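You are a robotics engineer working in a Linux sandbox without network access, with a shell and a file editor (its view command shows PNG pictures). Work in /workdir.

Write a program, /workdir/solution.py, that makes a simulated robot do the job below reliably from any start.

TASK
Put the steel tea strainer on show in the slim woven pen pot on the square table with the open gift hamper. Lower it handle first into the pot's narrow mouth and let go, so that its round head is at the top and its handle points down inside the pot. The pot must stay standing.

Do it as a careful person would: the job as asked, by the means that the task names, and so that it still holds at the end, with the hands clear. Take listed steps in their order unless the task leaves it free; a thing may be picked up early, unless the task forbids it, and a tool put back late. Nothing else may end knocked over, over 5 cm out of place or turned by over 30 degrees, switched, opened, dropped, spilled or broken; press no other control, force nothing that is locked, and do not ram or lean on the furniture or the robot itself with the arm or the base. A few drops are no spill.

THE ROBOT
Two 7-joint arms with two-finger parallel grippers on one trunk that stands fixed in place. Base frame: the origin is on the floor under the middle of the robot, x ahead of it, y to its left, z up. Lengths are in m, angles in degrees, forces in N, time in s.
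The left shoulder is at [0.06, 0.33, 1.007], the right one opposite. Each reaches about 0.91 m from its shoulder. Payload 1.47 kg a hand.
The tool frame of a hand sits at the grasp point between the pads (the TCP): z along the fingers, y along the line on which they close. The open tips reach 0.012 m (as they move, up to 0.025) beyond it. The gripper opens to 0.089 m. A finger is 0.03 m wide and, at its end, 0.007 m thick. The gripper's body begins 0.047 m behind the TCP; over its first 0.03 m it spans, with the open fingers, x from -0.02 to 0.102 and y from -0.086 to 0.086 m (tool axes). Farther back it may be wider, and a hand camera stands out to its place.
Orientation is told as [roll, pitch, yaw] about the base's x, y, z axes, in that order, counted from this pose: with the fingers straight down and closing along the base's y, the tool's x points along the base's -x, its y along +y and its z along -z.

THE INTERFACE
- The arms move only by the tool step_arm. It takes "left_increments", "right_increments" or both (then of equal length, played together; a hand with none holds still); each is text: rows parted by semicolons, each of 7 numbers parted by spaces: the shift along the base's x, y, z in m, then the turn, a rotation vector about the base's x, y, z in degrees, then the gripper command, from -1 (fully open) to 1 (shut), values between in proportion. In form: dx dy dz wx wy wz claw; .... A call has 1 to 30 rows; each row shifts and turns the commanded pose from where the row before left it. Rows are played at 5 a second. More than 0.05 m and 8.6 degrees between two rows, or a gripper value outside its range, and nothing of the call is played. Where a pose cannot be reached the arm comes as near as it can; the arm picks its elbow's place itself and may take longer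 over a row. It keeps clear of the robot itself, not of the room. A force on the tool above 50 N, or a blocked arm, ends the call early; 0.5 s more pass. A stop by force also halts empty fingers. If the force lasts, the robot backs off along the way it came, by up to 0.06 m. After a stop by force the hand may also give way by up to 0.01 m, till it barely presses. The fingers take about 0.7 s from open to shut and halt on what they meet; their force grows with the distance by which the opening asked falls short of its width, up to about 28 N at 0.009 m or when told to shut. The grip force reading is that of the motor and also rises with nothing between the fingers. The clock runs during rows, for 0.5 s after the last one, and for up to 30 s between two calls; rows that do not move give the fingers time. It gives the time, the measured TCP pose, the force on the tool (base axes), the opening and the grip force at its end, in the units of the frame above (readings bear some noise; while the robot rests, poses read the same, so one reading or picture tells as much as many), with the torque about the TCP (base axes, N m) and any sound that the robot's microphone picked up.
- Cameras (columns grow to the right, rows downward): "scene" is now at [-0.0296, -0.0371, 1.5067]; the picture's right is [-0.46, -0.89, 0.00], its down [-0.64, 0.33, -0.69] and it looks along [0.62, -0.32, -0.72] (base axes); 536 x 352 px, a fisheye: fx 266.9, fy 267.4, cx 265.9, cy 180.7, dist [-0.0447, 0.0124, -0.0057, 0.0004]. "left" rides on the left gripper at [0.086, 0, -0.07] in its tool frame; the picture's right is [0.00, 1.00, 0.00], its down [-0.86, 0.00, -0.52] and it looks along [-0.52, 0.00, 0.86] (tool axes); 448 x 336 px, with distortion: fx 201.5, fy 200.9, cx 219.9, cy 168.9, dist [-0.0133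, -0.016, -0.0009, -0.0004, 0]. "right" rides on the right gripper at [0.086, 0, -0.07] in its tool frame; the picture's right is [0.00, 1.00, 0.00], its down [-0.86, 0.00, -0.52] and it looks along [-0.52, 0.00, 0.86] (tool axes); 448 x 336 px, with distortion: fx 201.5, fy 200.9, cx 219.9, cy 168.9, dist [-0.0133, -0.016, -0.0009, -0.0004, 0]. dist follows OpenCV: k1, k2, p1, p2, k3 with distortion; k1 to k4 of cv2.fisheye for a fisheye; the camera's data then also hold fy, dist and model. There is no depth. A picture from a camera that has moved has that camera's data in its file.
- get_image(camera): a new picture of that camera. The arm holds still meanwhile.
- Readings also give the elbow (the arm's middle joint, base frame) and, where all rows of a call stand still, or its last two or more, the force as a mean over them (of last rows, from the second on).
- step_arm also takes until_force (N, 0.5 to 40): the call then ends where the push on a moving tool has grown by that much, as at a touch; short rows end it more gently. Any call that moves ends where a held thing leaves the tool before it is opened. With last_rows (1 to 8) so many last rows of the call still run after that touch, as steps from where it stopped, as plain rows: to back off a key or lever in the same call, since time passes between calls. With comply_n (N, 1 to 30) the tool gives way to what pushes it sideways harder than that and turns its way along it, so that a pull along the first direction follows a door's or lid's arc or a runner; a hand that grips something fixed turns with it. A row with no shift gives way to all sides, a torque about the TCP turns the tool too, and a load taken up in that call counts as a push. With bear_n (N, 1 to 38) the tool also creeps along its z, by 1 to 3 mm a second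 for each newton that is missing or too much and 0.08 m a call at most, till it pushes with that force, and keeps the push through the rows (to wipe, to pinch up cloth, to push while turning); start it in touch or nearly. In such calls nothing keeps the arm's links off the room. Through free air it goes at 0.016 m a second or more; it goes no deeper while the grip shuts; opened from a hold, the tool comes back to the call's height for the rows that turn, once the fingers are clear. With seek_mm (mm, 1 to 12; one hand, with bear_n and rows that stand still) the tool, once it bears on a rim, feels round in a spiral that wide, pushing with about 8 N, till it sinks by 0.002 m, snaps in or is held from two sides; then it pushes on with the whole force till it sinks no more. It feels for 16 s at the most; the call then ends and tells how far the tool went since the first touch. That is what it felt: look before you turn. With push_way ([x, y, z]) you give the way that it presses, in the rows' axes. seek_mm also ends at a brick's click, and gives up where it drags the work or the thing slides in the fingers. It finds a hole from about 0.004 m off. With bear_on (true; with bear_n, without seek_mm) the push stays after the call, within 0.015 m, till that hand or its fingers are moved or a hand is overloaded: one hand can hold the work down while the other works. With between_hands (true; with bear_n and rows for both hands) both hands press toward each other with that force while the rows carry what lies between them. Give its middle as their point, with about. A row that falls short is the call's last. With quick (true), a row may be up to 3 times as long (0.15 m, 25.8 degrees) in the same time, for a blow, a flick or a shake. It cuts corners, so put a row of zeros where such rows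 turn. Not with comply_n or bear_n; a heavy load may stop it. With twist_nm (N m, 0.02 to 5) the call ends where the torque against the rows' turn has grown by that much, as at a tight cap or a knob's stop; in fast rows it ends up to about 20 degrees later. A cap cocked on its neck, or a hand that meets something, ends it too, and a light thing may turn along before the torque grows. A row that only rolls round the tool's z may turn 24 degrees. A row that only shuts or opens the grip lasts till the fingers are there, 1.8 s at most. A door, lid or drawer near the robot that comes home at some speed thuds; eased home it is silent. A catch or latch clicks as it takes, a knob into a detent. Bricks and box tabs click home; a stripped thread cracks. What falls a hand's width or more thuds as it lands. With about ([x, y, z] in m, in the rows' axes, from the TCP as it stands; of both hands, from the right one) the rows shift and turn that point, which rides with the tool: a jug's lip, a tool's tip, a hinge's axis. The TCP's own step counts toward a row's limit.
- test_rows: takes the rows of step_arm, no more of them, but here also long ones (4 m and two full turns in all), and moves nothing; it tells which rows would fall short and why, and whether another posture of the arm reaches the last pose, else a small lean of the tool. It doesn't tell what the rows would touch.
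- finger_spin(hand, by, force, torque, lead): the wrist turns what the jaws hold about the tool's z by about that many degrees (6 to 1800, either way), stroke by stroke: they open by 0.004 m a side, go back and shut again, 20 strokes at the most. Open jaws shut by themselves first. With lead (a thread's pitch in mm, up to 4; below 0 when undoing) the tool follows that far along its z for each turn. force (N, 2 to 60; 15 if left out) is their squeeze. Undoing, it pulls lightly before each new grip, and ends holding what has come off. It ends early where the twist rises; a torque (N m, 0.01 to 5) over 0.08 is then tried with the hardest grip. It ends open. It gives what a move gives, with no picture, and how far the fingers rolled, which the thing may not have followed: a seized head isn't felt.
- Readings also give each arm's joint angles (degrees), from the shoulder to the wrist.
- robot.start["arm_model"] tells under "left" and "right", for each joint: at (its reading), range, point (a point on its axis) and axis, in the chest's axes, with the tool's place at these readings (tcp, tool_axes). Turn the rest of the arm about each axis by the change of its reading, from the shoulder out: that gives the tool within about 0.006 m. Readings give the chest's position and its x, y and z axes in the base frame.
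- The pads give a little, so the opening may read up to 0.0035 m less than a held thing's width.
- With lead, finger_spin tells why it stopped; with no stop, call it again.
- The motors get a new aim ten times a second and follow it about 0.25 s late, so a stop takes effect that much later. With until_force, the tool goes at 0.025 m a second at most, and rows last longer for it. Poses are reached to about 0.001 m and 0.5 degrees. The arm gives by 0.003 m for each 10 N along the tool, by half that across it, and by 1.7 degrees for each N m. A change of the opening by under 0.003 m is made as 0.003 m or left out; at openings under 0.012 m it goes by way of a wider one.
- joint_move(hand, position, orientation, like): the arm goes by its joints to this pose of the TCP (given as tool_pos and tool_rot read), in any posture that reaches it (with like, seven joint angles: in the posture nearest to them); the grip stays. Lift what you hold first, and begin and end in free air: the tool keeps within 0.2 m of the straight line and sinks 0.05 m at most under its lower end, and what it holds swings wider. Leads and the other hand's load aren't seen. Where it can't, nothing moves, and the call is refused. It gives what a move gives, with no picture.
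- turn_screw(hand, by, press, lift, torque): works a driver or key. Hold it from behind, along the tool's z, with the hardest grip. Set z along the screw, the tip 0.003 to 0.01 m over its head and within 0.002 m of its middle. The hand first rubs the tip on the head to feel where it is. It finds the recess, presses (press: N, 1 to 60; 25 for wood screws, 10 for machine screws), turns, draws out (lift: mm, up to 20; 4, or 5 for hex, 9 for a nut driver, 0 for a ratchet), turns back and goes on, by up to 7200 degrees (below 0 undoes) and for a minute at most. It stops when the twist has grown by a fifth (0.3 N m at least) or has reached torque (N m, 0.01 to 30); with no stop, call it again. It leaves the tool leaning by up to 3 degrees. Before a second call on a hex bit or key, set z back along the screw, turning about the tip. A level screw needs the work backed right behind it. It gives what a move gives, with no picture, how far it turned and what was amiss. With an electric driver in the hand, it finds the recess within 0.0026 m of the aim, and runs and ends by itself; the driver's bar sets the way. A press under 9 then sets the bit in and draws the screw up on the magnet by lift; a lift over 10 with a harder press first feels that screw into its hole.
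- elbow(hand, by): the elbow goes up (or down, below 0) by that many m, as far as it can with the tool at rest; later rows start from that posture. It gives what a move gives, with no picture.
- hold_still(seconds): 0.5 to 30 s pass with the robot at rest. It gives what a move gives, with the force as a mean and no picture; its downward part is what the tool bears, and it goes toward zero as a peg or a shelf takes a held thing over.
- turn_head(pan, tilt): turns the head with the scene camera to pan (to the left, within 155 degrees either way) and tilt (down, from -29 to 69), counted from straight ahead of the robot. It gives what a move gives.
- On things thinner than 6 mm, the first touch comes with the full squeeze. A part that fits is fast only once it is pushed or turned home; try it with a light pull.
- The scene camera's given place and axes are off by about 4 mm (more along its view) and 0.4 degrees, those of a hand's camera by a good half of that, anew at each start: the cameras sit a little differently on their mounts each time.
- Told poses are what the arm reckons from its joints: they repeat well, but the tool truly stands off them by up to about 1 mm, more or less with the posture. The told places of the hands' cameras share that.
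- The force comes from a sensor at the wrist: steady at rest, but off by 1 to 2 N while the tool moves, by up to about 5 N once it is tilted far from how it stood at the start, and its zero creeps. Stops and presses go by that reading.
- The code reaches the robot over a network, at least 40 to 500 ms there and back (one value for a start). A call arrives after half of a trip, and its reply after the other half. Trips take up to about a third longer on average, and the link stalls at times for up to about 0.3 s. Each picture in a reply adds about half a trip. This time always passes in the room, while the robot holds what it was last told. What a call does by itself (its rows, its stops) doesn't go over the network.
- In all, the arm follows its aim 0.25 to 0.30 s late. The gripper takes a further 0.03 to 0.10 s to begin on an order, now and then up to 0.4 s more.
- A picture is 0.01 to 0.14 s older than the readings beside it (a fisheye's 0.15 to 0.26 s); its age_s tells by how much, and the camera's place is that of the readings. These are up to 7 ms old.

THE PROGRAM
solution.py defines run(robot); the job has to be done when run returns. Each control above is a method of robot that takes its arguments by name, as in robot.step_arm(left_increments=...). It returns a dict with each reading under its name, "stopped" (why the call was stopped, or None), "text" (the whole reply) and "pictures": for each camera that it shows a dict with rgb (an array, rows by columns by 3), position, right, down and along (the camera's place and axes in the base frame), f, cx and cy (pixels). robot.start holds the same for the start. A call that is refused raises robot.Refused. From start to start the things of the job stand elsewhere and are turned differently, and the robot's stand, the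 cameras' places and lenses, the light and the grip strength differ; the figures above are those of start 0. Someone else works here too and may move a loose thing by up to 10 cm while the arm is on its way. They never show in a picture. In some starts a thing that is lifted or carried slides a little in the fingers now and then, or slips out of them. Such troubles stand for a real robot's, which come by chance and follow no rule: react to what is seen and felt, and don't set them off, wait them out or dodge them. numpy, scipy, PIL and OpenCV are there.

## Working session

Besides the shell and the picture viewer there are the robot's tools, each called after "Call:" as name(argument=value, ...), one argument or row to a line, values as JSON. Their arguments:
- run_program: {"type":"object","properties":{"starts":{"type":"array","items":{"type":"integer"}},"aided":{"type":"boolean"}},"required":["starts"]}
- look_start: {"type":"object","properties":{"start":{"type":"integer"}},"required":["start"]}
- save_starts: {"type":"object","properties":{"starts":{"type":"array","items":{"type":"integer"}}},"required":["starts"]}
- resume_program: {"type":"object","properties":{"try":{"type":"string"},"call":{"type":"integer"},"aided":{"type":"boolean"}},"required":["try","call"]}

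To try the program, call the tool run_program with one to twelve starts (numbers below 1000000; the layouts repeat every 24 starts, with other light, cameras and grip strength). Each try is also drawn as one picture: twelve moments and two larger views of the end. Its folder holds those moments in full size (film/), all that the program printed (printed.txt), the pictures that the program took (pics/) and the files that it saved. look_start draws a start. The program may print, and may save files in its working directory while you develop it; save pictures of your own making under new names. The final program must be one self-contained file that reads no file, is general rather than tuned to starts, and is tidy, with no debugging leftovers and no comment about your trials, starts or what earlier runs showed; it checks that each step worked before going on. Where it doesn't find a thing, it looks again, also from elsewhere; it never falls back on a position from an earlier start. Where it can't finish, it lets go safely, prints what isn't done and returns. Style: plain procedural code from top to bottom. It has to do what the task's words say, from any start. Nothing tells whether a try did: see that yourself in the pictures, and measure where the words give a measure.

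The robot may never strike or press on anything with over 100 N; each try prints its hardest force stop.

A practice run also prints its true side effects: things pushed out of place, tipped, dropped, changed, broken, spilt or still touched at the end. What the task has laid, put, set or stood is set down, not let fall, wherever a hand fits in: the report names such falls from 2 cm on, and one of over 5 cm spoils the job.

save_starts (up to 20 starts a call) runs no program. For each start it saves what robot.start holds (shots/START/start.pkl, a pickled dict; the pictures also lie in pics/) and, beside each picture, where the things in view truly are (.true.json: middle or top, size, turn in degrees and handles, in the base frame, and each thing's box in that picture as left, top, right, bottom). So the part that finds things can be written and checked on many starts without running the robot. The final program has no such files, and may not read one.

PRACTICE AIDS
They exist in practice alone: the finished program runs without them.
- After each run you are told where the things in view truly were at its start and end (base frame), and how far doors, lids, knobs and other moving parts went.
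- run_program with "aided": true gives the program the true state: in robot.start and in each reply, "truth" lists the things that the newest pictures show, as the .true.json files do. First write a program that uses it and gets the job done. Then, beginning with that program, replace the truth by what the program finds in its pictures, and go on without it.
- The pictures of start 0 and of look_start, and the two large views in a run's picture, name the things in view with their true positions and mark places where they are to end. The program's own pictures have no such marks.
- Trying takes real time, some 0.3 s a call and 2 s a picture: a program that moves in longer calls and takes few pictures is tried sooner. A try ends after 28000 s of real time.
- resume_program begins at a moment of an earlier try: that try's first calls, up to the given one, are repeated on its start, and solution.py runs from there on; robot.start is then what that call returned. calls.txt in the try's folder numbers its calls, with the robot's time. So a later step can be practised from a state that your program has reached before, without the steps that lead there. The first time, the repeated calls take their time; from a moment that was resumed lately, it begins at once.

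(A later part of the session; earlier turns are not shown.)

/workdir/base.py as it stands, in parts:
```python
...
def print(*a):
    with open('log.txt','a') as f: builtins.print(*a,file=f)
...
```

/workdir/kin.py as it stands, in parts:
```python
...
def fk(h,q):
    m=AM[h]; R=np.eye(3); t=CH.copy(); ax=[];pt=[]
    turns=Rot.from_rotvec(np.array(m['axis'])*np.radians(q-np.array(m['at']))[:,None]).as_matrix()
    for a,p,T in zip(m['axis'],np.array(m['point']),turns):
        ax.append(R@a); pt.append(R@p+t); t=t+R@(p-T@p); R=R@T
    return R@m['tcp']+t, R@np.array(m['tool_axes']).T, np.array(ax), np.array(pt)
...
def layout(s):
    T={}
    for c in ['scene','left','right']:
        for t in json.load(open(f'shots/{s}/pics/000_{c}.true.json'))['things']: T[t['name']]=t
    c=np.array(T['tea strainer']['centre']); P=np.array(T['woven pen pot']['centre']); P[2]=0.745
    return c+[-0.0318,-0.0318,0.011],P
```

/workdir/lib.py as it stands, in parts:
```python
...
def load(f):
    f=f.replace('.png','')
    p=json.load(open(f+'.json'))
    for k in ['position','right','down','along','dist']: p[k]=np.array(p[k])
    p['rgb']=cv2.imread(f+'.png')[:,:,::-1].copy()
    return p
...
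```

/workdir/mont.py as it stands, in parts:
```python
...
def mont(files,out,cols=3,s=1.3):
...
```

```bash
cd /workdir && ls && cat base.py aid.py aided2.py kin.py lib.py mont.py
```

```text
aid.py
aided1.py
aided2.py
base.py
fit1.py
kin.py
lib.py
mont.py
pics
plan1.py
reach.py
runs
shots
show.py
solution.py
start0
summ.sh
tab.py
import numpy as np, cv2, pickle
from scipy.spatial.transform import Rotation as Rot
R0=np.diag([-1.,1,-1])
def E(*a): return Rot.from_euler('xyz',a,degrees=True).as_matrix()@R0
def pose(r,h):
    return np.array(r[h+'_tool_pos']), E(*r[h+'_tool_rot'])
S={}
import builtins
def print(*a):
    with open('log.txt','a') as f: builtins.print(*a,file=f)
def move(robot,h,p,R,g=-1,pic=True,**kw):
    r=S.get('r',robot.start)
    p0,Ra=pose(r,h)
    w=Rot.from_matrix(R@Ra.T).as_rotvec(degrees=True); d=np.array(p)-p0
    n=int(max(1,np.ceil(np.linalg.norm(d)/0.03),np.ceil(np.linalg.norm(w)/7)))
    row=' '.join('%.5f'%v for v in [*(d/n),*(w/n),g])
    r=robot.step_arm(**{h+'_increments':';'.join([row]*n+['0 0 0 0 0 0 %f'%g])},**kw)
    S['r']=r
    p1,R1=pose(r,h)
    print(h,r['time_s'],r[h+'_tool_pos'],r[h+'_tool_rot'],r[h+'_joint angles'],r['stopped'],'err %.4f %.1f'%(np.linalg.norm(p1-p),np.degrees(Rot.from_matrix(R@R1.T).magnitude())),r[h+'_opening'],r[h+'_force'])
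    if pic: robot.get_image(camera=h)
    return r
def unit(v): v=np.array(v,float); return v/np.linalg.norm(v)
def frame(z,x):
    z=unit(z); y=unit(np.cross(z,x)); return np.c_[np.cross(y,z),y,z]
def dirv(az,el):
    az,el=np.radians([az,el]); return np.array([np.cos(az)*np.cos(el),np.sin(az)*np.cos(el),-np.sin(el)])
def jmove(robot,h,p,R,like):
    r=robot.joint_move(hand=h,position=list(map(float,p)),orientation=list(map(float,Rot.from_matrix(R@R0).as_euler('xyz',degrees=True))),like=like)
    S['r']=r; print('jm',h,r['time_s'],r[h+'_tool_pos'],r[h+'_tool_rot'],r[h+'_joint angles'],r['stopped']); return r
def claw(w): return 1-2*w/0.089
def grip(robot,h,g,n=1):
    r=robot.step_arm(**{h+'_increments':';'.join(['0 0 0 0 0 0 %f'%g]*n)}); S['r']=r
    print('grip',h,r['time_s'],r[h+'_opening'],r[h+'_gripper_force'],r[h+'_force'],r['stopped']); return r
def truth(robot,cam,name='tea strainer'):
    x=robot.get_image(camera=cam)
    for t in x['truth']:
        if t['name']==name: print('   truth',{k:v for k,v in t.items() if k not in('name',)}); return t
    print('   no truth')
from scipy.optimize import least_squares
OBJ=np.array([[-np.cos(np.radians(14)),0,-np.sin(np.radians(14))],[0,-1,0],[-np.sin(np.radians(14)),0,np.cos(np.radians(14))]]).T
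def true_pose(t,guess=None):
    """ring centre and frame (h, s, n) from a truth record"""
    c=np.array(t['centre']); hd=np.array(t['handles'][0])-c
    def res(w):
        R=Rot.from_rotvec(w).as_matrix()
        r=list((R@[-0.0405,0,-0.0098]-hd)/0.0006)
        r.append((np.degrees(np.arccos(np.clip(R[2,2],-1,1)))-t['tilt'])/0.5)
        r.append((np.abs(R[2])@t['size']-np.ptp(t['foot_top_z']))/0.001)
        a=np.radians(t['yaw']); r.append((R[1,0]*np.cos(a)-R[0,0]*np.sin(a))/0.008 if abs(R[2,0])<0.9 else 0)
        if guess is not None: r+=list(Rot.from_matrix(R@OBJ@guess.T).as_rotvec()/0.5)
        return r
    inits=[Rot.from_matrix(guess@OBJ.T).as_rotvec()] if guess is not None else []
    inits+=[Rot.from_euler('xz',[a,t['yaw']],degrees=True).as_rotvec() for a in (5,70,-70,170)]
    best=min((least_squares(res,w) for w in inits),key=lambda s:s.cost)
    R=Rot.from_rotvec(best.x).as_matrix()
    return c+R@[0.045,0,0.011],R@OBJ
LOG=[]
def shot(robot,cam,tag):
    x=robot.get_image(camera=cam); T={t['name']:t for t in x['truth']}
    r=S.get('r',robot.start)
    LOG.append(dict(tag=tag,cam=cam,pic=x['pictures'][cam],truth=x['truth'],left=pose(r,'left'),right=pose(r,'right'),lo=r['left_opening'],ro=r['right_opening']))
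    pickle.dump(LOG,open('log.pkl','wb'))
    S.setdefault('T',{}).update(T); return T
def slack(h,p,R):
    Sh=np.array([.06,.33 if h=='left' else -.33,1.007]); d=p-0.2468*R[:,2]-Sh; a=d@R[:,2]; b=np.linalg.norm(d-a*R[:,2])
    return 0.6488-np.hypot(a,b-0.0765)
def inhand(hand,tag,guess):
    t=S['r'].get('truth'); t=[x for x in t if x['name']=='tea strainer']
    if not t: print('  no truth',tag); return
    H,F=true_pose(t[0],guess); p,R=pose(S['r'],hand)
    print('  INHAND',tag,hand,np.round(R.T@(H-p),4),'h',np.round(R.T@F[:,0],2),'n',np.round(R.T@F[:,2],2),'world',np.round(H,3))
    return H,F
UP=np.array([0,0,1.])
def run(robot):
    r=robot.start
    S['T']={t['name']:t for t in r['truth']}
    jmove(robot,'left',[0.62,0.2,1.0],frame(dirv(-20,50),UP),[-40,30,50,100,-40,30,40])
    jmove(robot,'right',[0.62,-0.2,1.0],frame(dirv(20,50),UP),[-40,30,50,100,-40,30,40])
    for k,(dx,dy) in enumerate([(0,0),(0.0,0.06),(0.06,0.03)]):
        if k:
            move(robot,'left',[0.62+dx,0.2+dy,1.0],frame(dirv(-20,50),UP),pic=False)
            move(robot,'right',[0.62+dx,-0.2-dy,1.0],frame(dirv(20,50),UP),pic=False)
        shot(robot,'left','survey%d'%k);shot(robot,'right','survey%d'%k)
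    P=np.array(S['T']['woven pen pot']['centre']); P[2]=0.745
    az=np.degrees(np.arctan2(P[1]+.33,P[0]-.06))
    for k,(b,l) in enumerate([(0.07,0.03),(0.07,-0.03),(0.12,0.0)]):
        move(robot,'right',P-b*dirv(az,0)+l*dirv(az+90,0)+[0,0,0.15],frame(dirv(az,40),UP),pic=False); shot(robot,'right','pot%d'%k)
    move(robot,'right',[0.58,-0.2,1.0],frame(dirv(20,50),UP),pic=False)
    lean=50
    def grasp():
        H,F=true_pose(S['T']['tea strainer']); h=F[:,0]; yaw=np.degrees(np.arctan2(h[1],h[0]))
        R=frame(dirv(yaw-90,90-lean),dirv(yaw,0)); return H,F,H+0.06*h-0.015*R[:,2]+0.002*R[:,1]*np.sign(R[2,1]),R
    H,F,p,R=grasp()
    Rv=frame(dirv(-25,45),UP)
    move(robot,'left',H+0.04*F[:,0]+[-0.06,0.0,0.14],Rv,pic=False); shot(robot,'left','hover0')
    move(robot,'left',H+0.04*F[:,0]+[-0.03,0.06,0.08],frame(dirv(-45,45),UP),pic=False); shot(robot,'left','hover1')
    for d,w in ((0.08,0.089),(0.03,0.03),(0.0,0.03)):
        for k in range(3):
            H,F,p,R=grasp(); print('slack',slack('left',p,R))
            move(robot,'left',p-d*R[:,2],R,g=claw(w),pic=False,**({'until_force':3} if d==0 else {})); shot(robot,'left','pre%.2f'%d)
            if np.linalg.norm(grasp()[2]-p)<0.004: break
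            print('MOVED',np.round(grasp()[2]-p,3))
    grip(robot,'left',1); Fg=frame(R[:,1]*np.sign(R[2,1]),R[:,0])
    inhand('left','gripped',Fg)
    p,R=pose(S['r'],'left')
    move(robot,'left',p+[0,0,0.06],R,g=1,pic=False); shot(robot,'left','lifted'); H,F=inhand('left','lifted',Fg)
    p,R=pose(S['r'],'left'); rel=R.T@(H-p),R.T@F
    X=H.copy(); X[2]=0.85
    Fh=frame(dirv(45,0),-UP); RR=frame(dirv(45,33),UP)
    while slack('right',X,RR)<0.03: X-=0.01*dirv(45,0)
    RL=Fh@rel[1].T; pL=X-RL@rel[0]
    move(robot,'left',p+[0,0,0.07],R,g=1,pic=False); inhand('left','up',F)
    move(robot,'left',pL,RL,g=1,pic=False); shot(robot,'left','present'); H,F=inhand('left','present',Fh)
    move(robot,'right',X-0.17*dirv(45,0)+[0,0,0.03],frame(dirv(45,10),UP),pic=False); shot(robot,'right','see'); H,F=inhand('left','see',F)
    for d in (0.07,0):
        h,s,n=F.T; z=h*np.cos(np.radians(57))+n*np.sin(np.radians(57)); RR=frame(z,-h)
        move(robot,'right',H-(d+0.004)*z,RR,pic=False); shot(robot,'right','take%.2f'%d); H,F=inhand('left','take',F)
    grip(robot,'right',1); inhand('right','both',F)
    grip(robot,'left',claw(0.04)); inhand('right','released',F)
    move(robot,'left',pL-0.08*RL[:,2],RL,g=claw(0.04),pic=False); shot(robot,'left','backed'); shot(robot,'right','held'); H,F=inhand('right','held',F)
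    p,R=pose(S['r'],'right'); rel=R.T@(H-p),R.T@F
    P=np.array(S['T']['woven pen pot']['centre']); P[2]=0.745
    az=np.degrees(np.arctan2(P[1]+.33,P[0]-.06)); Fp=frame(dirv(az,0),-UP)
    move(robot,'right',p+[0,0,0.07],R,g=1,pic=False)
    Ro=frame(dirv(-35,0),dirv(55,0)); move(robot,'left',H-0.14*dirv(-35,0)+[0,0,0.0],Ro,pic=False); shot(robot,'left','insp0')
    R=Fp@rel[1].T; move(robot,'right',P-0.09*dirv(az,0)+[0,0,0.19]-R@rel[0],R,g=1,pic=False); shot(robot,'right','short'); shot(robot,'left','insp1')
    for d in (0.17,0.145,0.09,0.03):
        for k in range(3):
            P=np.array(S['T']['woven pen pot']['centre']); P[2]=0.745
            R=Fp@rel[1].T; p=P+[0,0,d]-R@rel[0]
            move(robot,'right',p,R,g=1,pic=False)
            if d==0.17 and k==0:
                Ro=frame(dirv(-45,10),dirv(45,0)); po=P-0.17*dirv(-45,0)+[0,0,0.13]
                while slack('left',po,Ro)<0.02: po-=0.01*dirv(-45,0)
                move(robot,'left',po,Ro,pic=False)
            shot(robot,'left','obs%.3f'%d); shot(robot,'right','over%.3f'%d); H,F=inhand('right','over',Fp)
            p,R=pose(S['r'],'right'); rel=R.T@(H-p),R.T@F
            if np.linalg.norm(S['T']['woven pen pot']['centre'][:2]-P[:2])<0.003: break
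            print('POT MOVED',np.round(S['T']['woven pen pot']['centre'][:2]-P[:2],3))
    grip(robot,'right',claw(0.085)); shot(robot,'right','open')
    move(robot,'right',p-0.1*R[:,2]+[0,0,0.02],R,g=claw(0.085),pic=False); shot(robot,'right','end'); shot(robot,'left','end')
    builtins.print(S['T']['tea strainer']['tilt'],S['T']['tea strainer']['foot_top_z'])
    print(S['T']['tea strainer'],S['T']['woven pen pot'])
import numpy as np, pickle, json
from scipy.spatial.transform import Rotation as Rot
D=pickle.load(open('shots/0/start.pkl','rb')); AM=D['arm_model']; CH=np.array(D['chest position'])
def unit(v): v=np.array(v,float); return v/np.linalg.norm(v)
def fk(h,q):
    m=AM[h]; R=np.eye(3); t=CH.copy(); ax=[];pt=[]
    turns=Rot.from_rotvec(np.array(m['axis'])*np.radians(q-np.array(m['at']))[:,None]).as_matrix()
    for a,p,T in zip(m['axis'],np.array(m['point']),turns):
        ax.append(R@a); pt.append(R@p+t); t=t+R@(p-T@p); R=R@T
    return R@m['tcp']+t, R@np.array(m['tool_axes']).T, np.array(ax), np.array(pt)
def ik(h,p,R,q0,pref=None,it=80):
    q=np.array(q0,float); lo,hi=np.array(AM[h]['range']).T; pref=q.copy() if pref is None else np.array(pref)
    for i in range(it):
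        pp,RR,ax,pt=fk(h,q)
        e=np.r_[p-pp,0.3*Rot.from_matrix(R@RR.T).as_rotvec()]
        J=np.vstack([np.cross(ax,pp-pt).T,0.3*ax.T])
        Ji=J.T@np.linalg.inv(J@J.T+2e-4*np.eye(6))
        dq=np.degrees(Ji@e)
        if i<it-25: dq+=0.1*(np.eye(7)-Ji@J)@((pref-q)*[1,1,2,0,.3,.3,.1])
        q=np.clip(q+dq*min(1,15/(np.abs(dq).max()+1e-9)),lo+3,hi-3)
    return q,np.linalg.norm(e)
def frame(z,x):
    z=unit(z); y=unit(np.cross(z,x)); return np.c_[np.cross(y,z),y,z]
def dirv(az,el):
    az,el=np.radians([az,el]); return np.array([np.cos(az)*np.cos(el),np.sin(az)*np.cos(el),-np.sin(el)])
def slack(h,p,R):
    S=np.array([.06,.33 if h=='left' else -.33,1.007]); d=p-0.2468*R[:,2]-S; a=d@R[:,2]; b=np.linalg.norm(d-a*R[:,2])
    return 0.6488-np.hypot(a,b-0.0765)
def layout(s):
    T={}
    for c in ['scene','left','right']:
        for t in json.load(open(f'shots/{s}/pics/000_{c}.true.json'))['things']: T[t['name']]=t
    c=np.array(T['tea strainer']['centre']); P=np.array(T['woven pen pot']['centre']); P[2]=0.745
    return c+[-0.0318,-0.0318,0.011],P
import numpy as np, cv2, json, pickle, glob
from scipy.spatial.transform import Rotation as Rot
def load(f):
    f=f.replace('.png','')
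    p=json.load(open(f+'.json'))
    for k in ['position','right','down','along','dist']: p[k]=np.array(p[k])
    p['rgb']=cv2.imread(f+'.png')[:,:,::-1].copy()
    return p
def project(p,X):
    d=(np.asarray(X)-p['position'])@np.array([p['right'],p['down'],p['along']]).T
    z=np.maximum(d[...,2],1e-3); x=d[...,0]/z; y=d[...,1]/z; k=p['dist']; r2=x*x+y*y
    if p['model']=='fisheye':
        r=np.sqrt(r2)+1e-9; t=np.arctan(r); t2=t*t
        s=t*(1+t2*(k[0]+t2*(k[1]+t2*(k[2]+t2*k[3]))))/r; u,v=x*s,y*s
    else:
        q=np.minimum(r2,2.5); s=1+q*(k[0]+q*(k[1]+q*k[4]))
        u=x*s+2*k[2]*x*y+k[3]*(r2+2*x*x); v=y*s+k[2]*(r2+2*y*y)+2*k[3]*x*y
    return np.stack([u*p['f']+p['cx'],v*p['fy']+p['cy']],-1)
def ray(p,uv):
    K=np.array([[p['f'],0,p['cx']],[0,p['fy'],p['cy']],[0,0,1]]); uv=np.array(uv,float).reshape(-1,1,2)
    n=(cv2.fisheye.undistortPoints(uv,K,p['dist']) if p['model']=='fisheye' else cv2.undistortPoints(uv,K,p['dist'])).reshape(-1,2)
    d=n[:,:1]*p['right']+n[:,1:]*p['down']+p['along']
    return d/np.linalg.norm(d,axis=1,keepdims=True)
def tri(obs):
    A=np.zeros((3,3));b=np.zeros(3)
    for p,uv in obs:
        d=ray(p,uv)[0]; M=np.eye(3)-np.outer(d,d); A+=M; b+=M@p['position']
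    X=np.linalg.solve(A,b)
    return X,[np.round(project(p,X)-uv,1) for p,uv in obs]
def crop(p,pts,s=4,m=12,size=None,gamma=0.8,dots=True,col=(0,255,0)):
    uv=project(p,pts); lo=uv.min(0)-m; hi=uv.max(0)+m
    if size is not None: s=min(size[0]/(hi-lo)[0],size[1]/(hi-lo)[1]); sz=size
    else: sz=tuple(((hi-lo)*s).astype(int))
    M=np.array([[s,0,-lo[0]*s],[0,s,-lo[1]*s]])
    im=cv2.warpAffine(np.ascontiguousarray(p['rgb'][:,:,::-1]),M,sz,flags=cv2.INTER_CUBIC)
    im=(255*(im/255.)**gamma).astype(np.uint8)
    if dots:
        for q in (uv-lo)*s: cv2.circle(im,(int(round(q[0])),int(round(q[1]))),1,col,-1)
    return im
def grid(ims,cols,out='pics/m.png'):
    ims=list(ims)
    while len(ims)%cols: ims.append(ims[0]*0)
    cv2.imwrite(out,np.vstack([np.hstack(ims[i:i+cols]) for i in range(0,len(ims),cols)]))
import sys,cv2,numpy as np
def mont(files,out,cols=3,s=1.3):
    ims=[]
    for f in files:
        im=cv2.imread(f) if isinstance(f,str) else f
        im=cv2.resize(im,(int(448*s),int(336*s)),interpolation=cv2.INTER_CUBIC)
        if isinstance(f,str): cv2.putText(im,f.replace('runs/','').replace('pics/',''),(3,12),0,0.45,(0,255,0),1)
        ims.append(im)
    while len(ims)%cols: ims.append(ims[0]*0)
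    cv2.imwrite(out,np.vstack([np.hstack(ims[i:i+cols]) for i in range(0,len(ims),cols)]))
if __name__=='__main__':
    mont(sys.argv[3:],'pics/m.png',int(sys.argv[1]),float(sys.argv[2]))
```

View /workdir/start0/pics/000_scene.png

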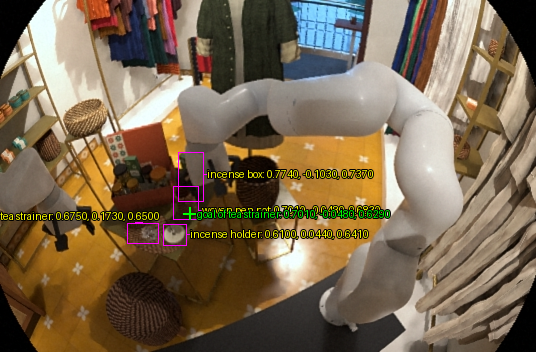

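```bash
cd /workdir && ls runs && cat > sheet.py <<'E'
import sys,pickle,glob,cv2,numpy as np
from mont import mont
def get(run,tags,s=1.0,cols=4):
    L=pickle.load(open(run+'/log.pkl','rb')); ims=[]
    for e in L:
        if any((e['tag']+':'+e['cam']).startswith(t) for t in tags):
            im=np.ascontiguousarray(e['pic']['rgb'][:,:,::-1]).copy(); cv2.putText(im,e['tag']+':'+e['cam'],(3,12),0,0.45,(0,255,0),1); ims.append(im)
    return ims
if __name__=='__main__':
    ims=[]
    for r in sys.argv[3].split(','): ims+=get(glob.glob('runs/'+r)[0],sys.argv[4:])
    mont(ims,'pics/m.png',int(sys.argv[1]),float(sys.argv[2]))
E
python sheet.py 3 1.3 '009*_9' survey0 pot0 hover pre0.08 pre0.03 pre0.00 lifted
```

```text
003_start0
004_start0
005_start1
006_start4
007_start11
007_start3
008_start14
008_start2
008_start21
008_start23
008_start8
008_start9
009_start10
009_start12
009_start13
009_start15
009_start16
009_start17
009_start18
009_start19
009_start20
009_start5
009_start6
009_start7Traceback (most recent call last):
  File "/workdir/sheet.py", line 11, in <module>
    for r in sys.argv[3].split(','): ims+=get(glob.glob('runs/'+r)[0],sys.argv[4:])
                                              ~~~~~~~~~~~~~~~~~~~~^^^
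IndexError: list index out of range
```

```bash
cd /workdir && python sheet.py 3 1.3 '009_start5' survey0 pot0 hover pre0.08 pre0.03 pre0.00 lifted
```

```text
(no output)
```

View /workdir/pics/m.png

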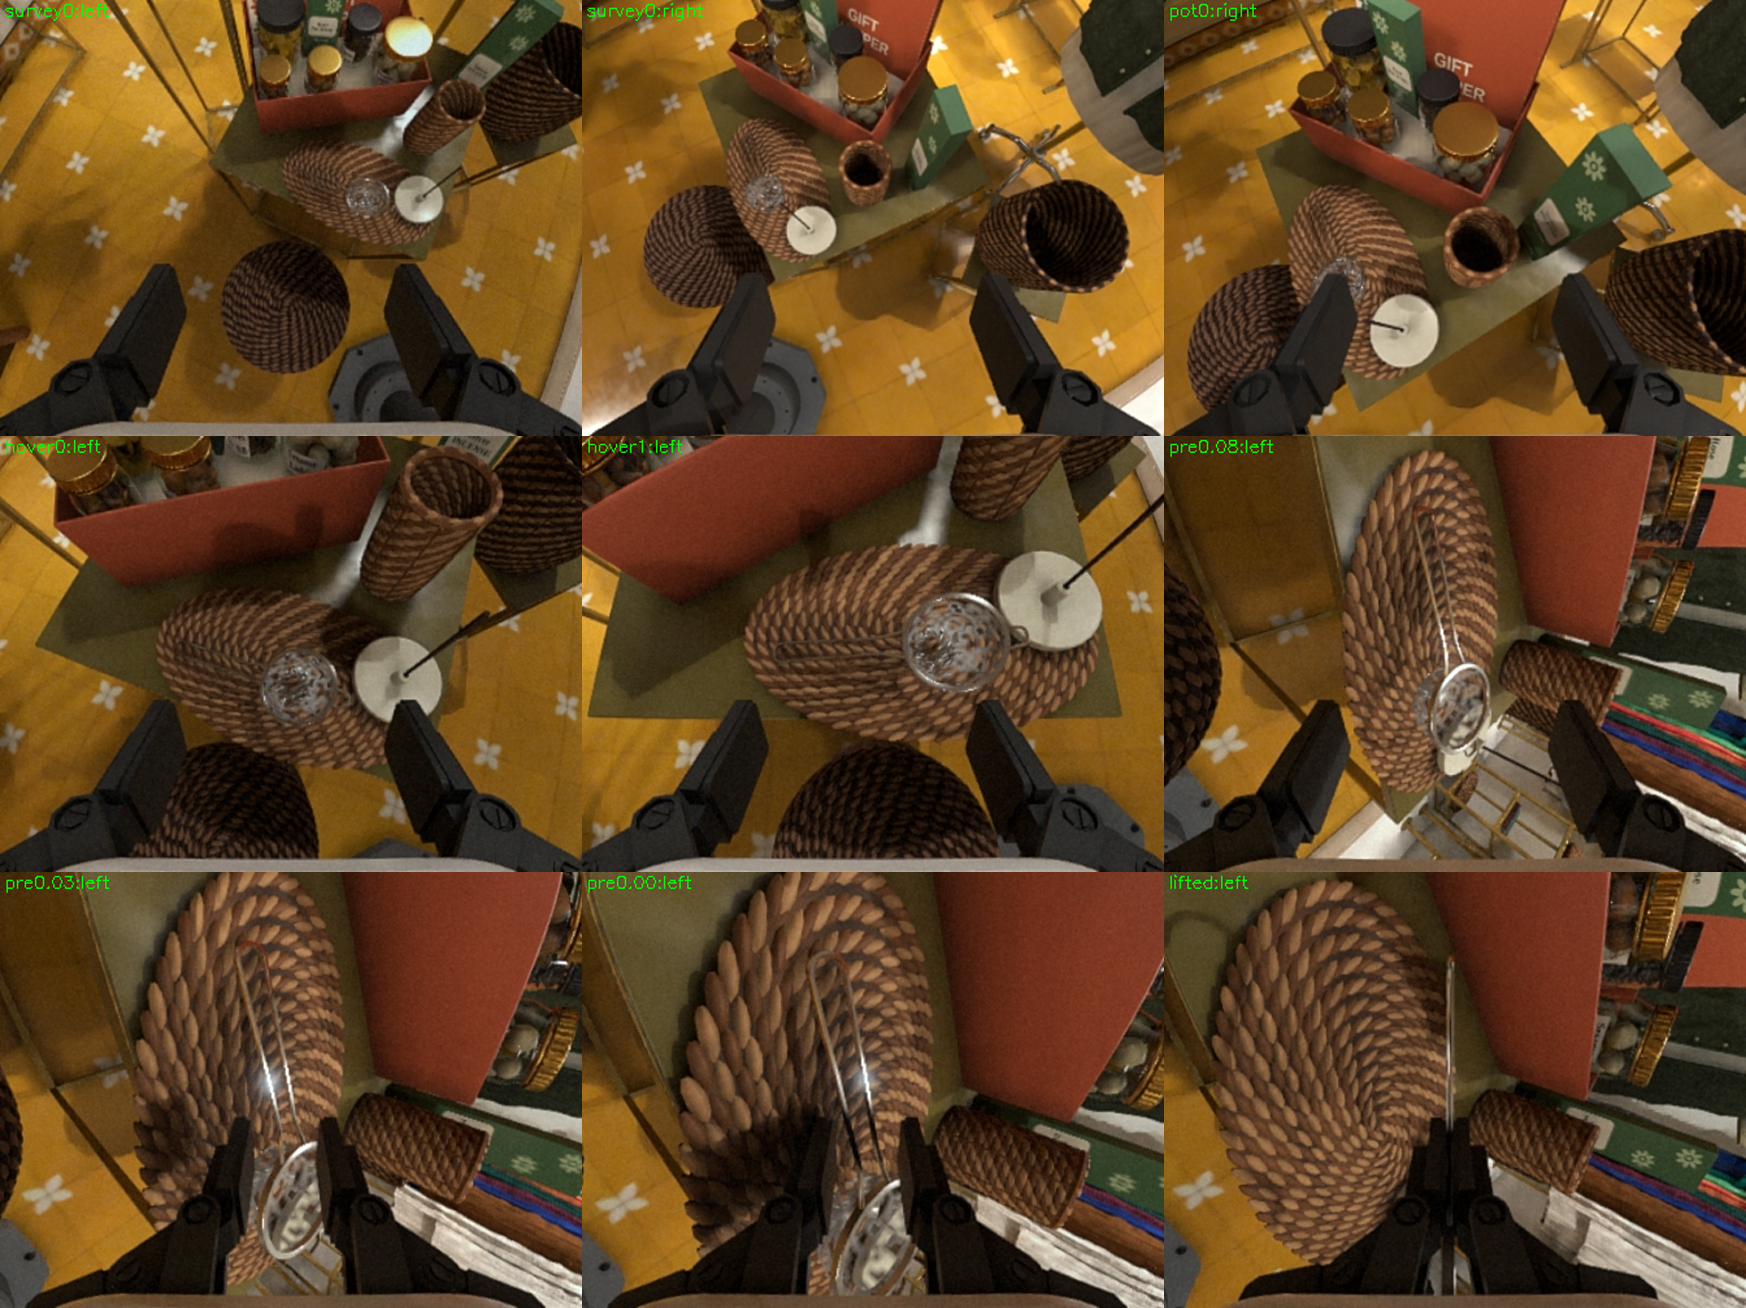

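```bash
cd /workdir && python sheet.py 4 1.0 '009_start5' present see take backed held insp short obs over0.170 over0.030 end
```

```text
(no output)
```

View /workdir/pics/m.png

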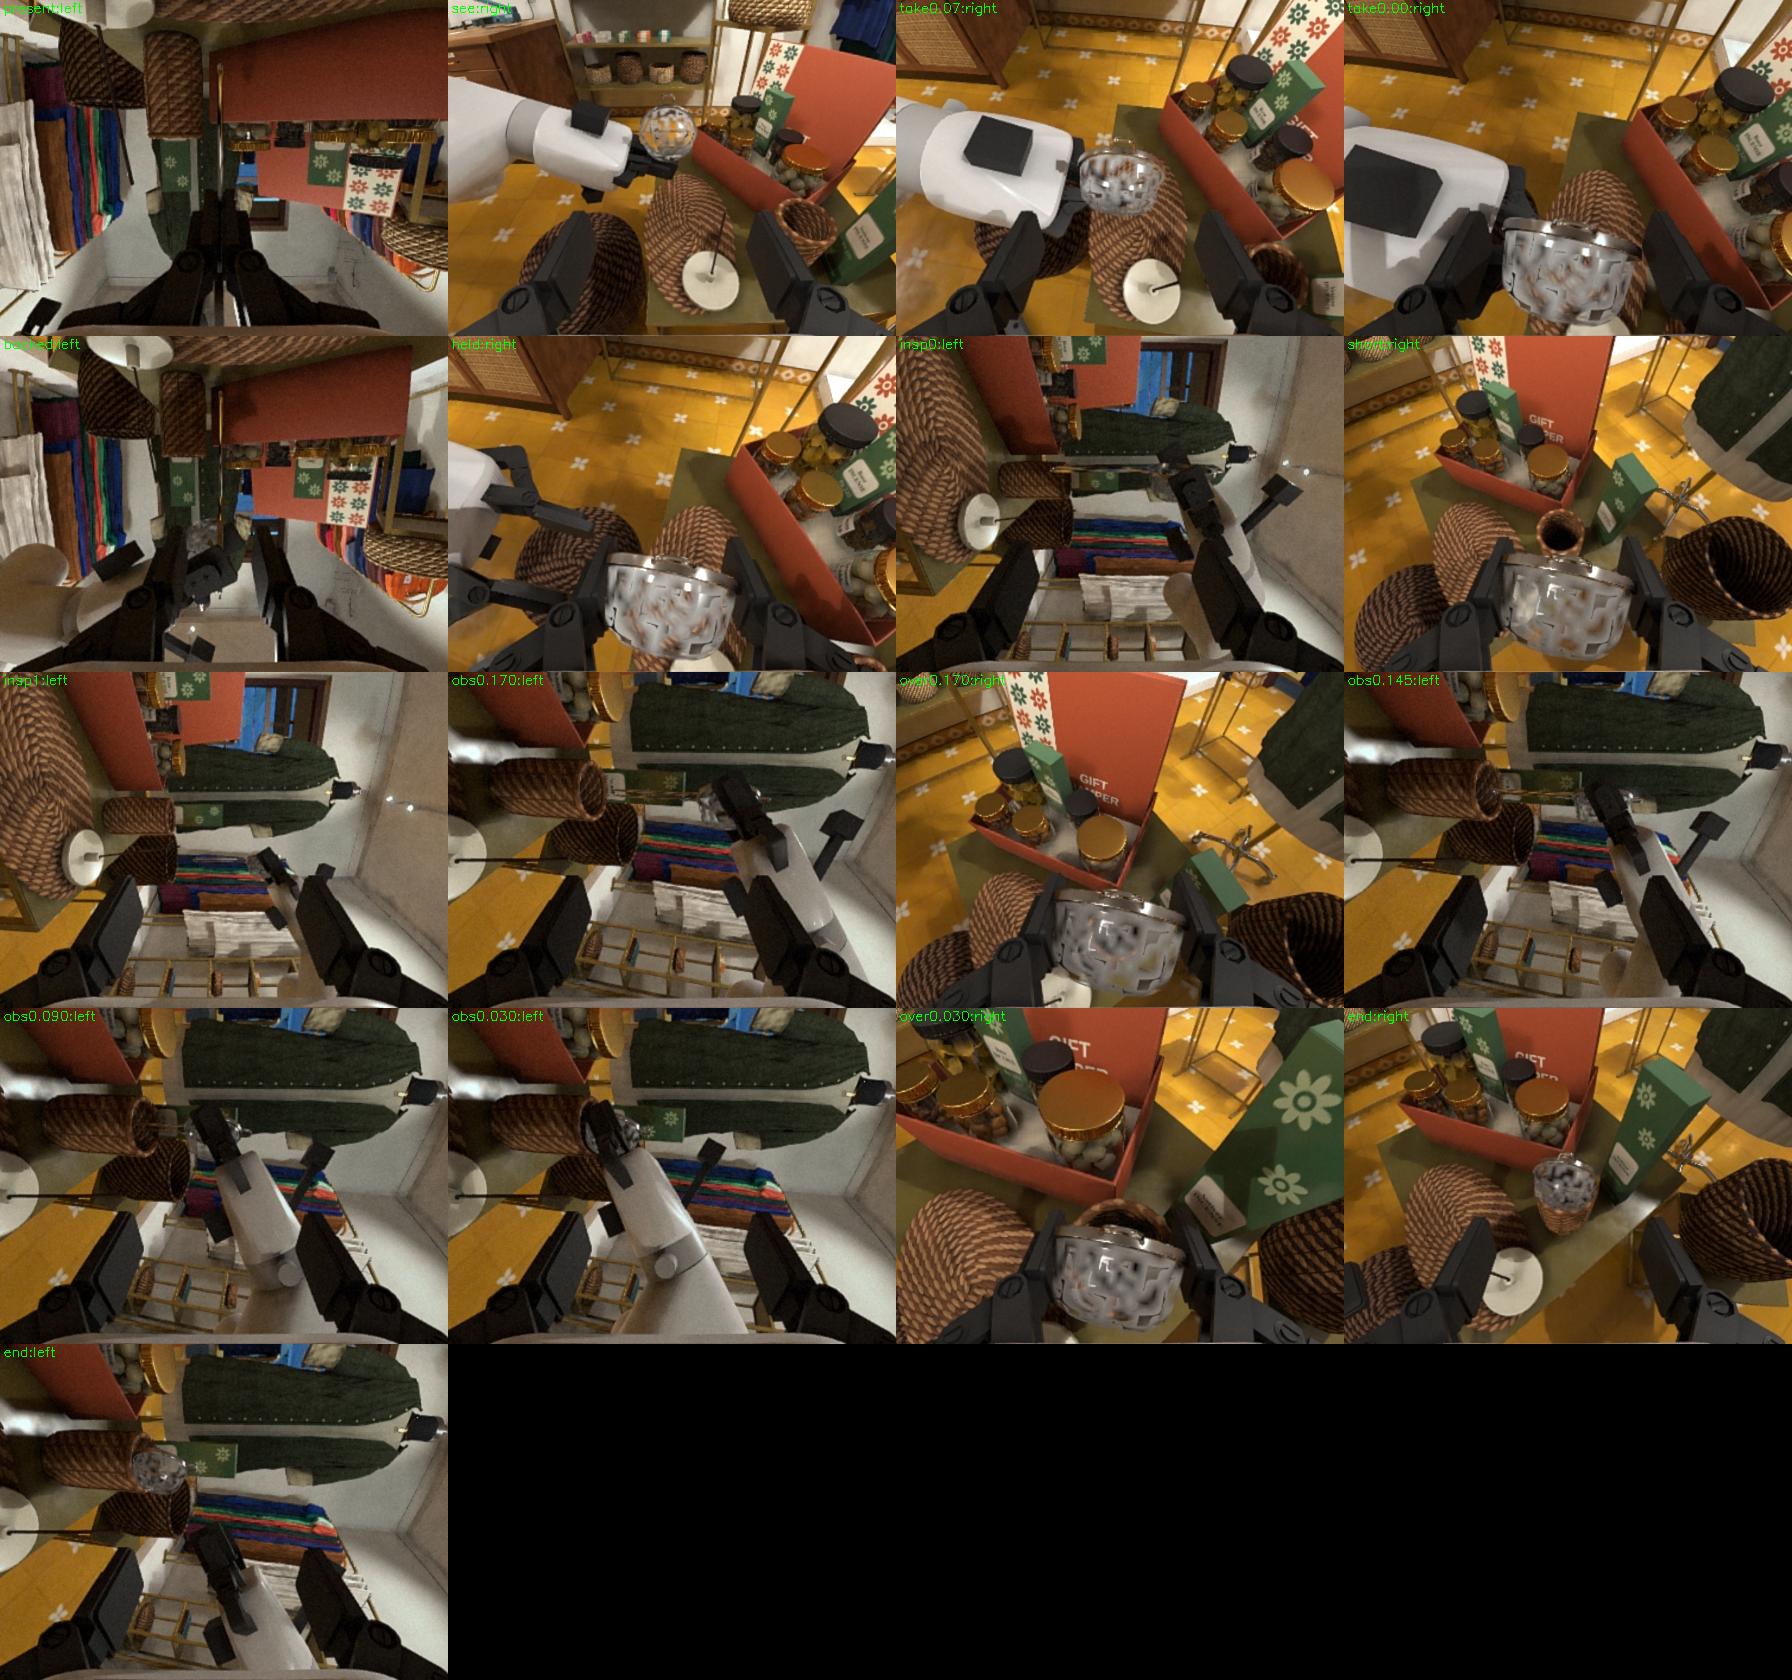

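```bash
cd /workdir && python -c "
from kin import *
np.set_printoptions(precision=3,suppress=True,linewidth=150)
for h in ['left','right']:
    print(h,AM[h]['range']); p,R,ax,pt=fk(h,np.zeros(7)); print(p,R); print(np.c_[ax,pt])
for s in range(24): print(s,*layout(s))
"; grep -h -E '^(left|jm left)' runs/009_start5/log.txt | cut -c1-150
```

```text
left [[-175.0, 175.0], [-116.0, 118.0], [-175.0, 175.0], [-3.0, 181.0], [-175.0, 175.0], [-95.0, 178.0], [-175.0, 175.0]]
[-0.041  0.33   1.889] [[-1. -0. -0.]
 [ 0. -1.  0.]
 [-0.  0.  1.]]
[[ 0.     0.    -1.     0.06   0.33   1.007]
 [ 0.     1.     0.     0.06   0.33   1.007]
 [ 0.    -0.    -1.     0.06   0.33   1.3  ]
 [ 0.     1.     0.     0.112  0.33   1.3  ]
 [ 0.    -0.    -1.     0.035  0.33   1.642]
 [ 0.     1.     0.     0.035  0.33   1.642]
 [ 0.    -0.    -1.    -0.041  0.33   1.739]]
right [[-175.0, 175.0], [-116.0, 118.0], [-175.0, 175.0], [-3.0, 181.0], [-175.0, 175.0], [-95.0, 178.0], [-175.0, 175.0]]
[-0.041 -0.33   1.889] [[-1. -0. -0.]
 [ 0. -1.  0.]
 [-0.  0.  1.]]
[[ 0.     0.     1.     0.06  -0.33   1.007]
 [ 0.     1.     0.     0.06  -0.33   1.007]
 [-0.    -0.     1.     0.06  -0.33   1.3  ]
 [ 0.     1.    -0.     0.112 -0.33   1.3  ]
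 [-0.     0.     1.     0.035 -0.33   1.643]
 [ 0.     1.    -0.     0.035 -0.33   1.643]
 [-0.     0.     1.    -0.041 -0.33   1.739]]
0 [0.643 0.141 0.661] [ 0.701 -0.048  0.745]
1 [0.616 0.05  0.661] [ 0.661 -0.146  0.745]
2 [0.768 0.016 0.661] [ 0.823 -0.172  0.745]
3 [0.662 0.026 0.661] [ 0.712 -0.165  0.745]
4 [0.639 0.073 0.661] [ 0.701 -0.117  0.745]
5 [0.691 0.023 0.661] [ 0.769 -0.14   0.745]
6 [0.664 0.028 0.661] [ 0.742 -0.135  0.745]
7 [0.658 0.022 0.661] [ 0.736 -0.141  0.745]
8 [ 0.771 -0.057  0.661] [ 0.849 -0.219  0.745]
9 [0.805 0.169 0.661] [ 0.867 -0.01   0.745]
10 [0.604 0.038 0.661] [ 0.67  -0.129  0.745]
11 [ 0.79  -0.005  0.661] [ 0.868 -0.167  0.745]
12 [0.779 0.143 0.661] [ 0.817 -0.054  0.745]
13 [0.735 0.049 0.661] [ 0.813 -0.113  0.745]
14 [ 0.662 -0.045  0.661] [ 0.706 -0.243  0.745]
15 [0.696 0.159 0.661] [ 0.76  -0.039  0.745]
16 [0.735 0.099 0.661] [ 0.786 -0.102  0.745]
17 [0.754 0.117 0.661] [ 0.832 -0.045  0.745]
18 [0.638 0.076 0.661] [ 0.716 -0.086  0.745]
19 [0.599 0.186 0.661] [ 0.662 -0.003  0.745]
20 [0.663 0.051 0.661] [ 0.702 -0.143  0.745]
21 [0.573 0.282 0.661] [0.604 0.076 0.745]
22 [0.619 0.054 0.661] [ 0.697 -0.109  0.745]
23 [0.784 0.071 0.661] [ 0.865 -0.112  0.745]
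jm left 4.2 [0.6197, 0.1997, 0.9999] [0.0, 39.9, 160.0] [-80.0, 18.0, 92.1, 128.8, -37.1, 14.6, 18.6] None
left 11.7 [0.6196, 0.26, 1.0] [-0.1, 39.9, 159.9] [-89.4, 24.6, 95.5, 130.0, -39.5, 16.7, 12.5] None err 0.0004 0.1 0.0888 [-0.3, -0.5, 0.6]
left 16.5 [0.6804, 0.2299, 1.0003] [0.0, 39.9, 159.9] [-60.2, 25.4, 71.4, 116.5, -39.1, 18.8, 14.0] None err 0.0005 0.1 0.0888 [-0.4, -0.9, 0.5]
left 32.9 [0.6578, 0.0501, 0.7916] [0.2, 45.4, 155.3] [-5.2, 43.9, 28.3, 100.4, -128.6, 9.3, 109.3] None err 0.0010 0.5 0.0888 [-0.5, -1.0, 0.9]
left 35.4 [0.6889, 0.1113, 0.7301] [-0.1, 44.9, 135.0] [-14.9, 63.7, 30.6, 79.0, -146.4, -12.8, 96.2] None err 0.0014 0.1 0.0888 [0.1, -0.6, 0.8]
left 39.8 [0.6825, 0.1152, 0.7096] [50.0, 0.0, -135.2] [-37.0, 80.9, 52.9, 92.2, -123.0, 4.2, 135.0] None err 0.0007 0.0 0.0888 [0.0, -0.8, 0.3]
left 42.5 [0.7088, 0.0872, 0.6774] [50.0, -0.1, -135.4] [-27.4, 85.7, 48.8, 80.2, -116.7, 0.8, 131.2] None err 0.0008 0.2 0.0296 [0.1, -0.6, 0.5]
left 45.6 [0.7237, 0.0734, 0.6608] [50.0, -0.2, -135.4] [-21.7, 88.0, 45.5, 73.5, -107.4, -1.8, 124.7] stopped in row 3 (left hand): the force on the 
left 49.6 [0.7244, 0.074, 0.7207] [50.0, -0.1, -135.4] [-24.1, 78.6, 46.2, 82.2, -101.0, -0.3, 123.2] None err 0.0010 0.2 0.0032 [0.1, -0.8, 0.3]
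left 52.0 [0.724, 0.0736, 0.7907] [50.0, 0.0, -135.4] [-27.7, 69.3, 49.8, 91.0, -88.1, 2.7, 114.6] None err 0.0006 0.1 0.0032 [0.2, -0.5, 0.5]
left 56.5 [0.6696, 0.0495, 0.7938] [-0.6, -69.6, -43.5] [-26.0, 72.5, 49.6, 114.3, -23.3, -38.6, 135.6] None err 0.0005 0.1 0.0032 [0.2, -1.0, 0.5]
left 71.0 [0.6157, 0.102, 0.8216] [-0.3, -69.6, -43.8] [-38.0, 64.4, 51.1, 131.3, -25.9, -42.3, 135.9] None err 0.0005 0.1 0.04 [0.1, -1.0, 0.8]
left 77.8 [0.5629, 0.12, 0.8466] [90.2, -0.2, -125.0] [-7.6, 60.5, 20.9, 132.0, -30.3, -90.1, 69.2] None err 0.0007 0.3 0.0888 [0.1, -1.2, 0.1]
left 86.8 [0.6486, -0.0199, 0.8752] [80.0, 0.0, -135.1] [-1.0, 56.3, 28.2, 112.1, -27.2, -55.9, 75.9] None err 0.0003 0.1 0.0888 [0.1, -0.9, 0.3]
```

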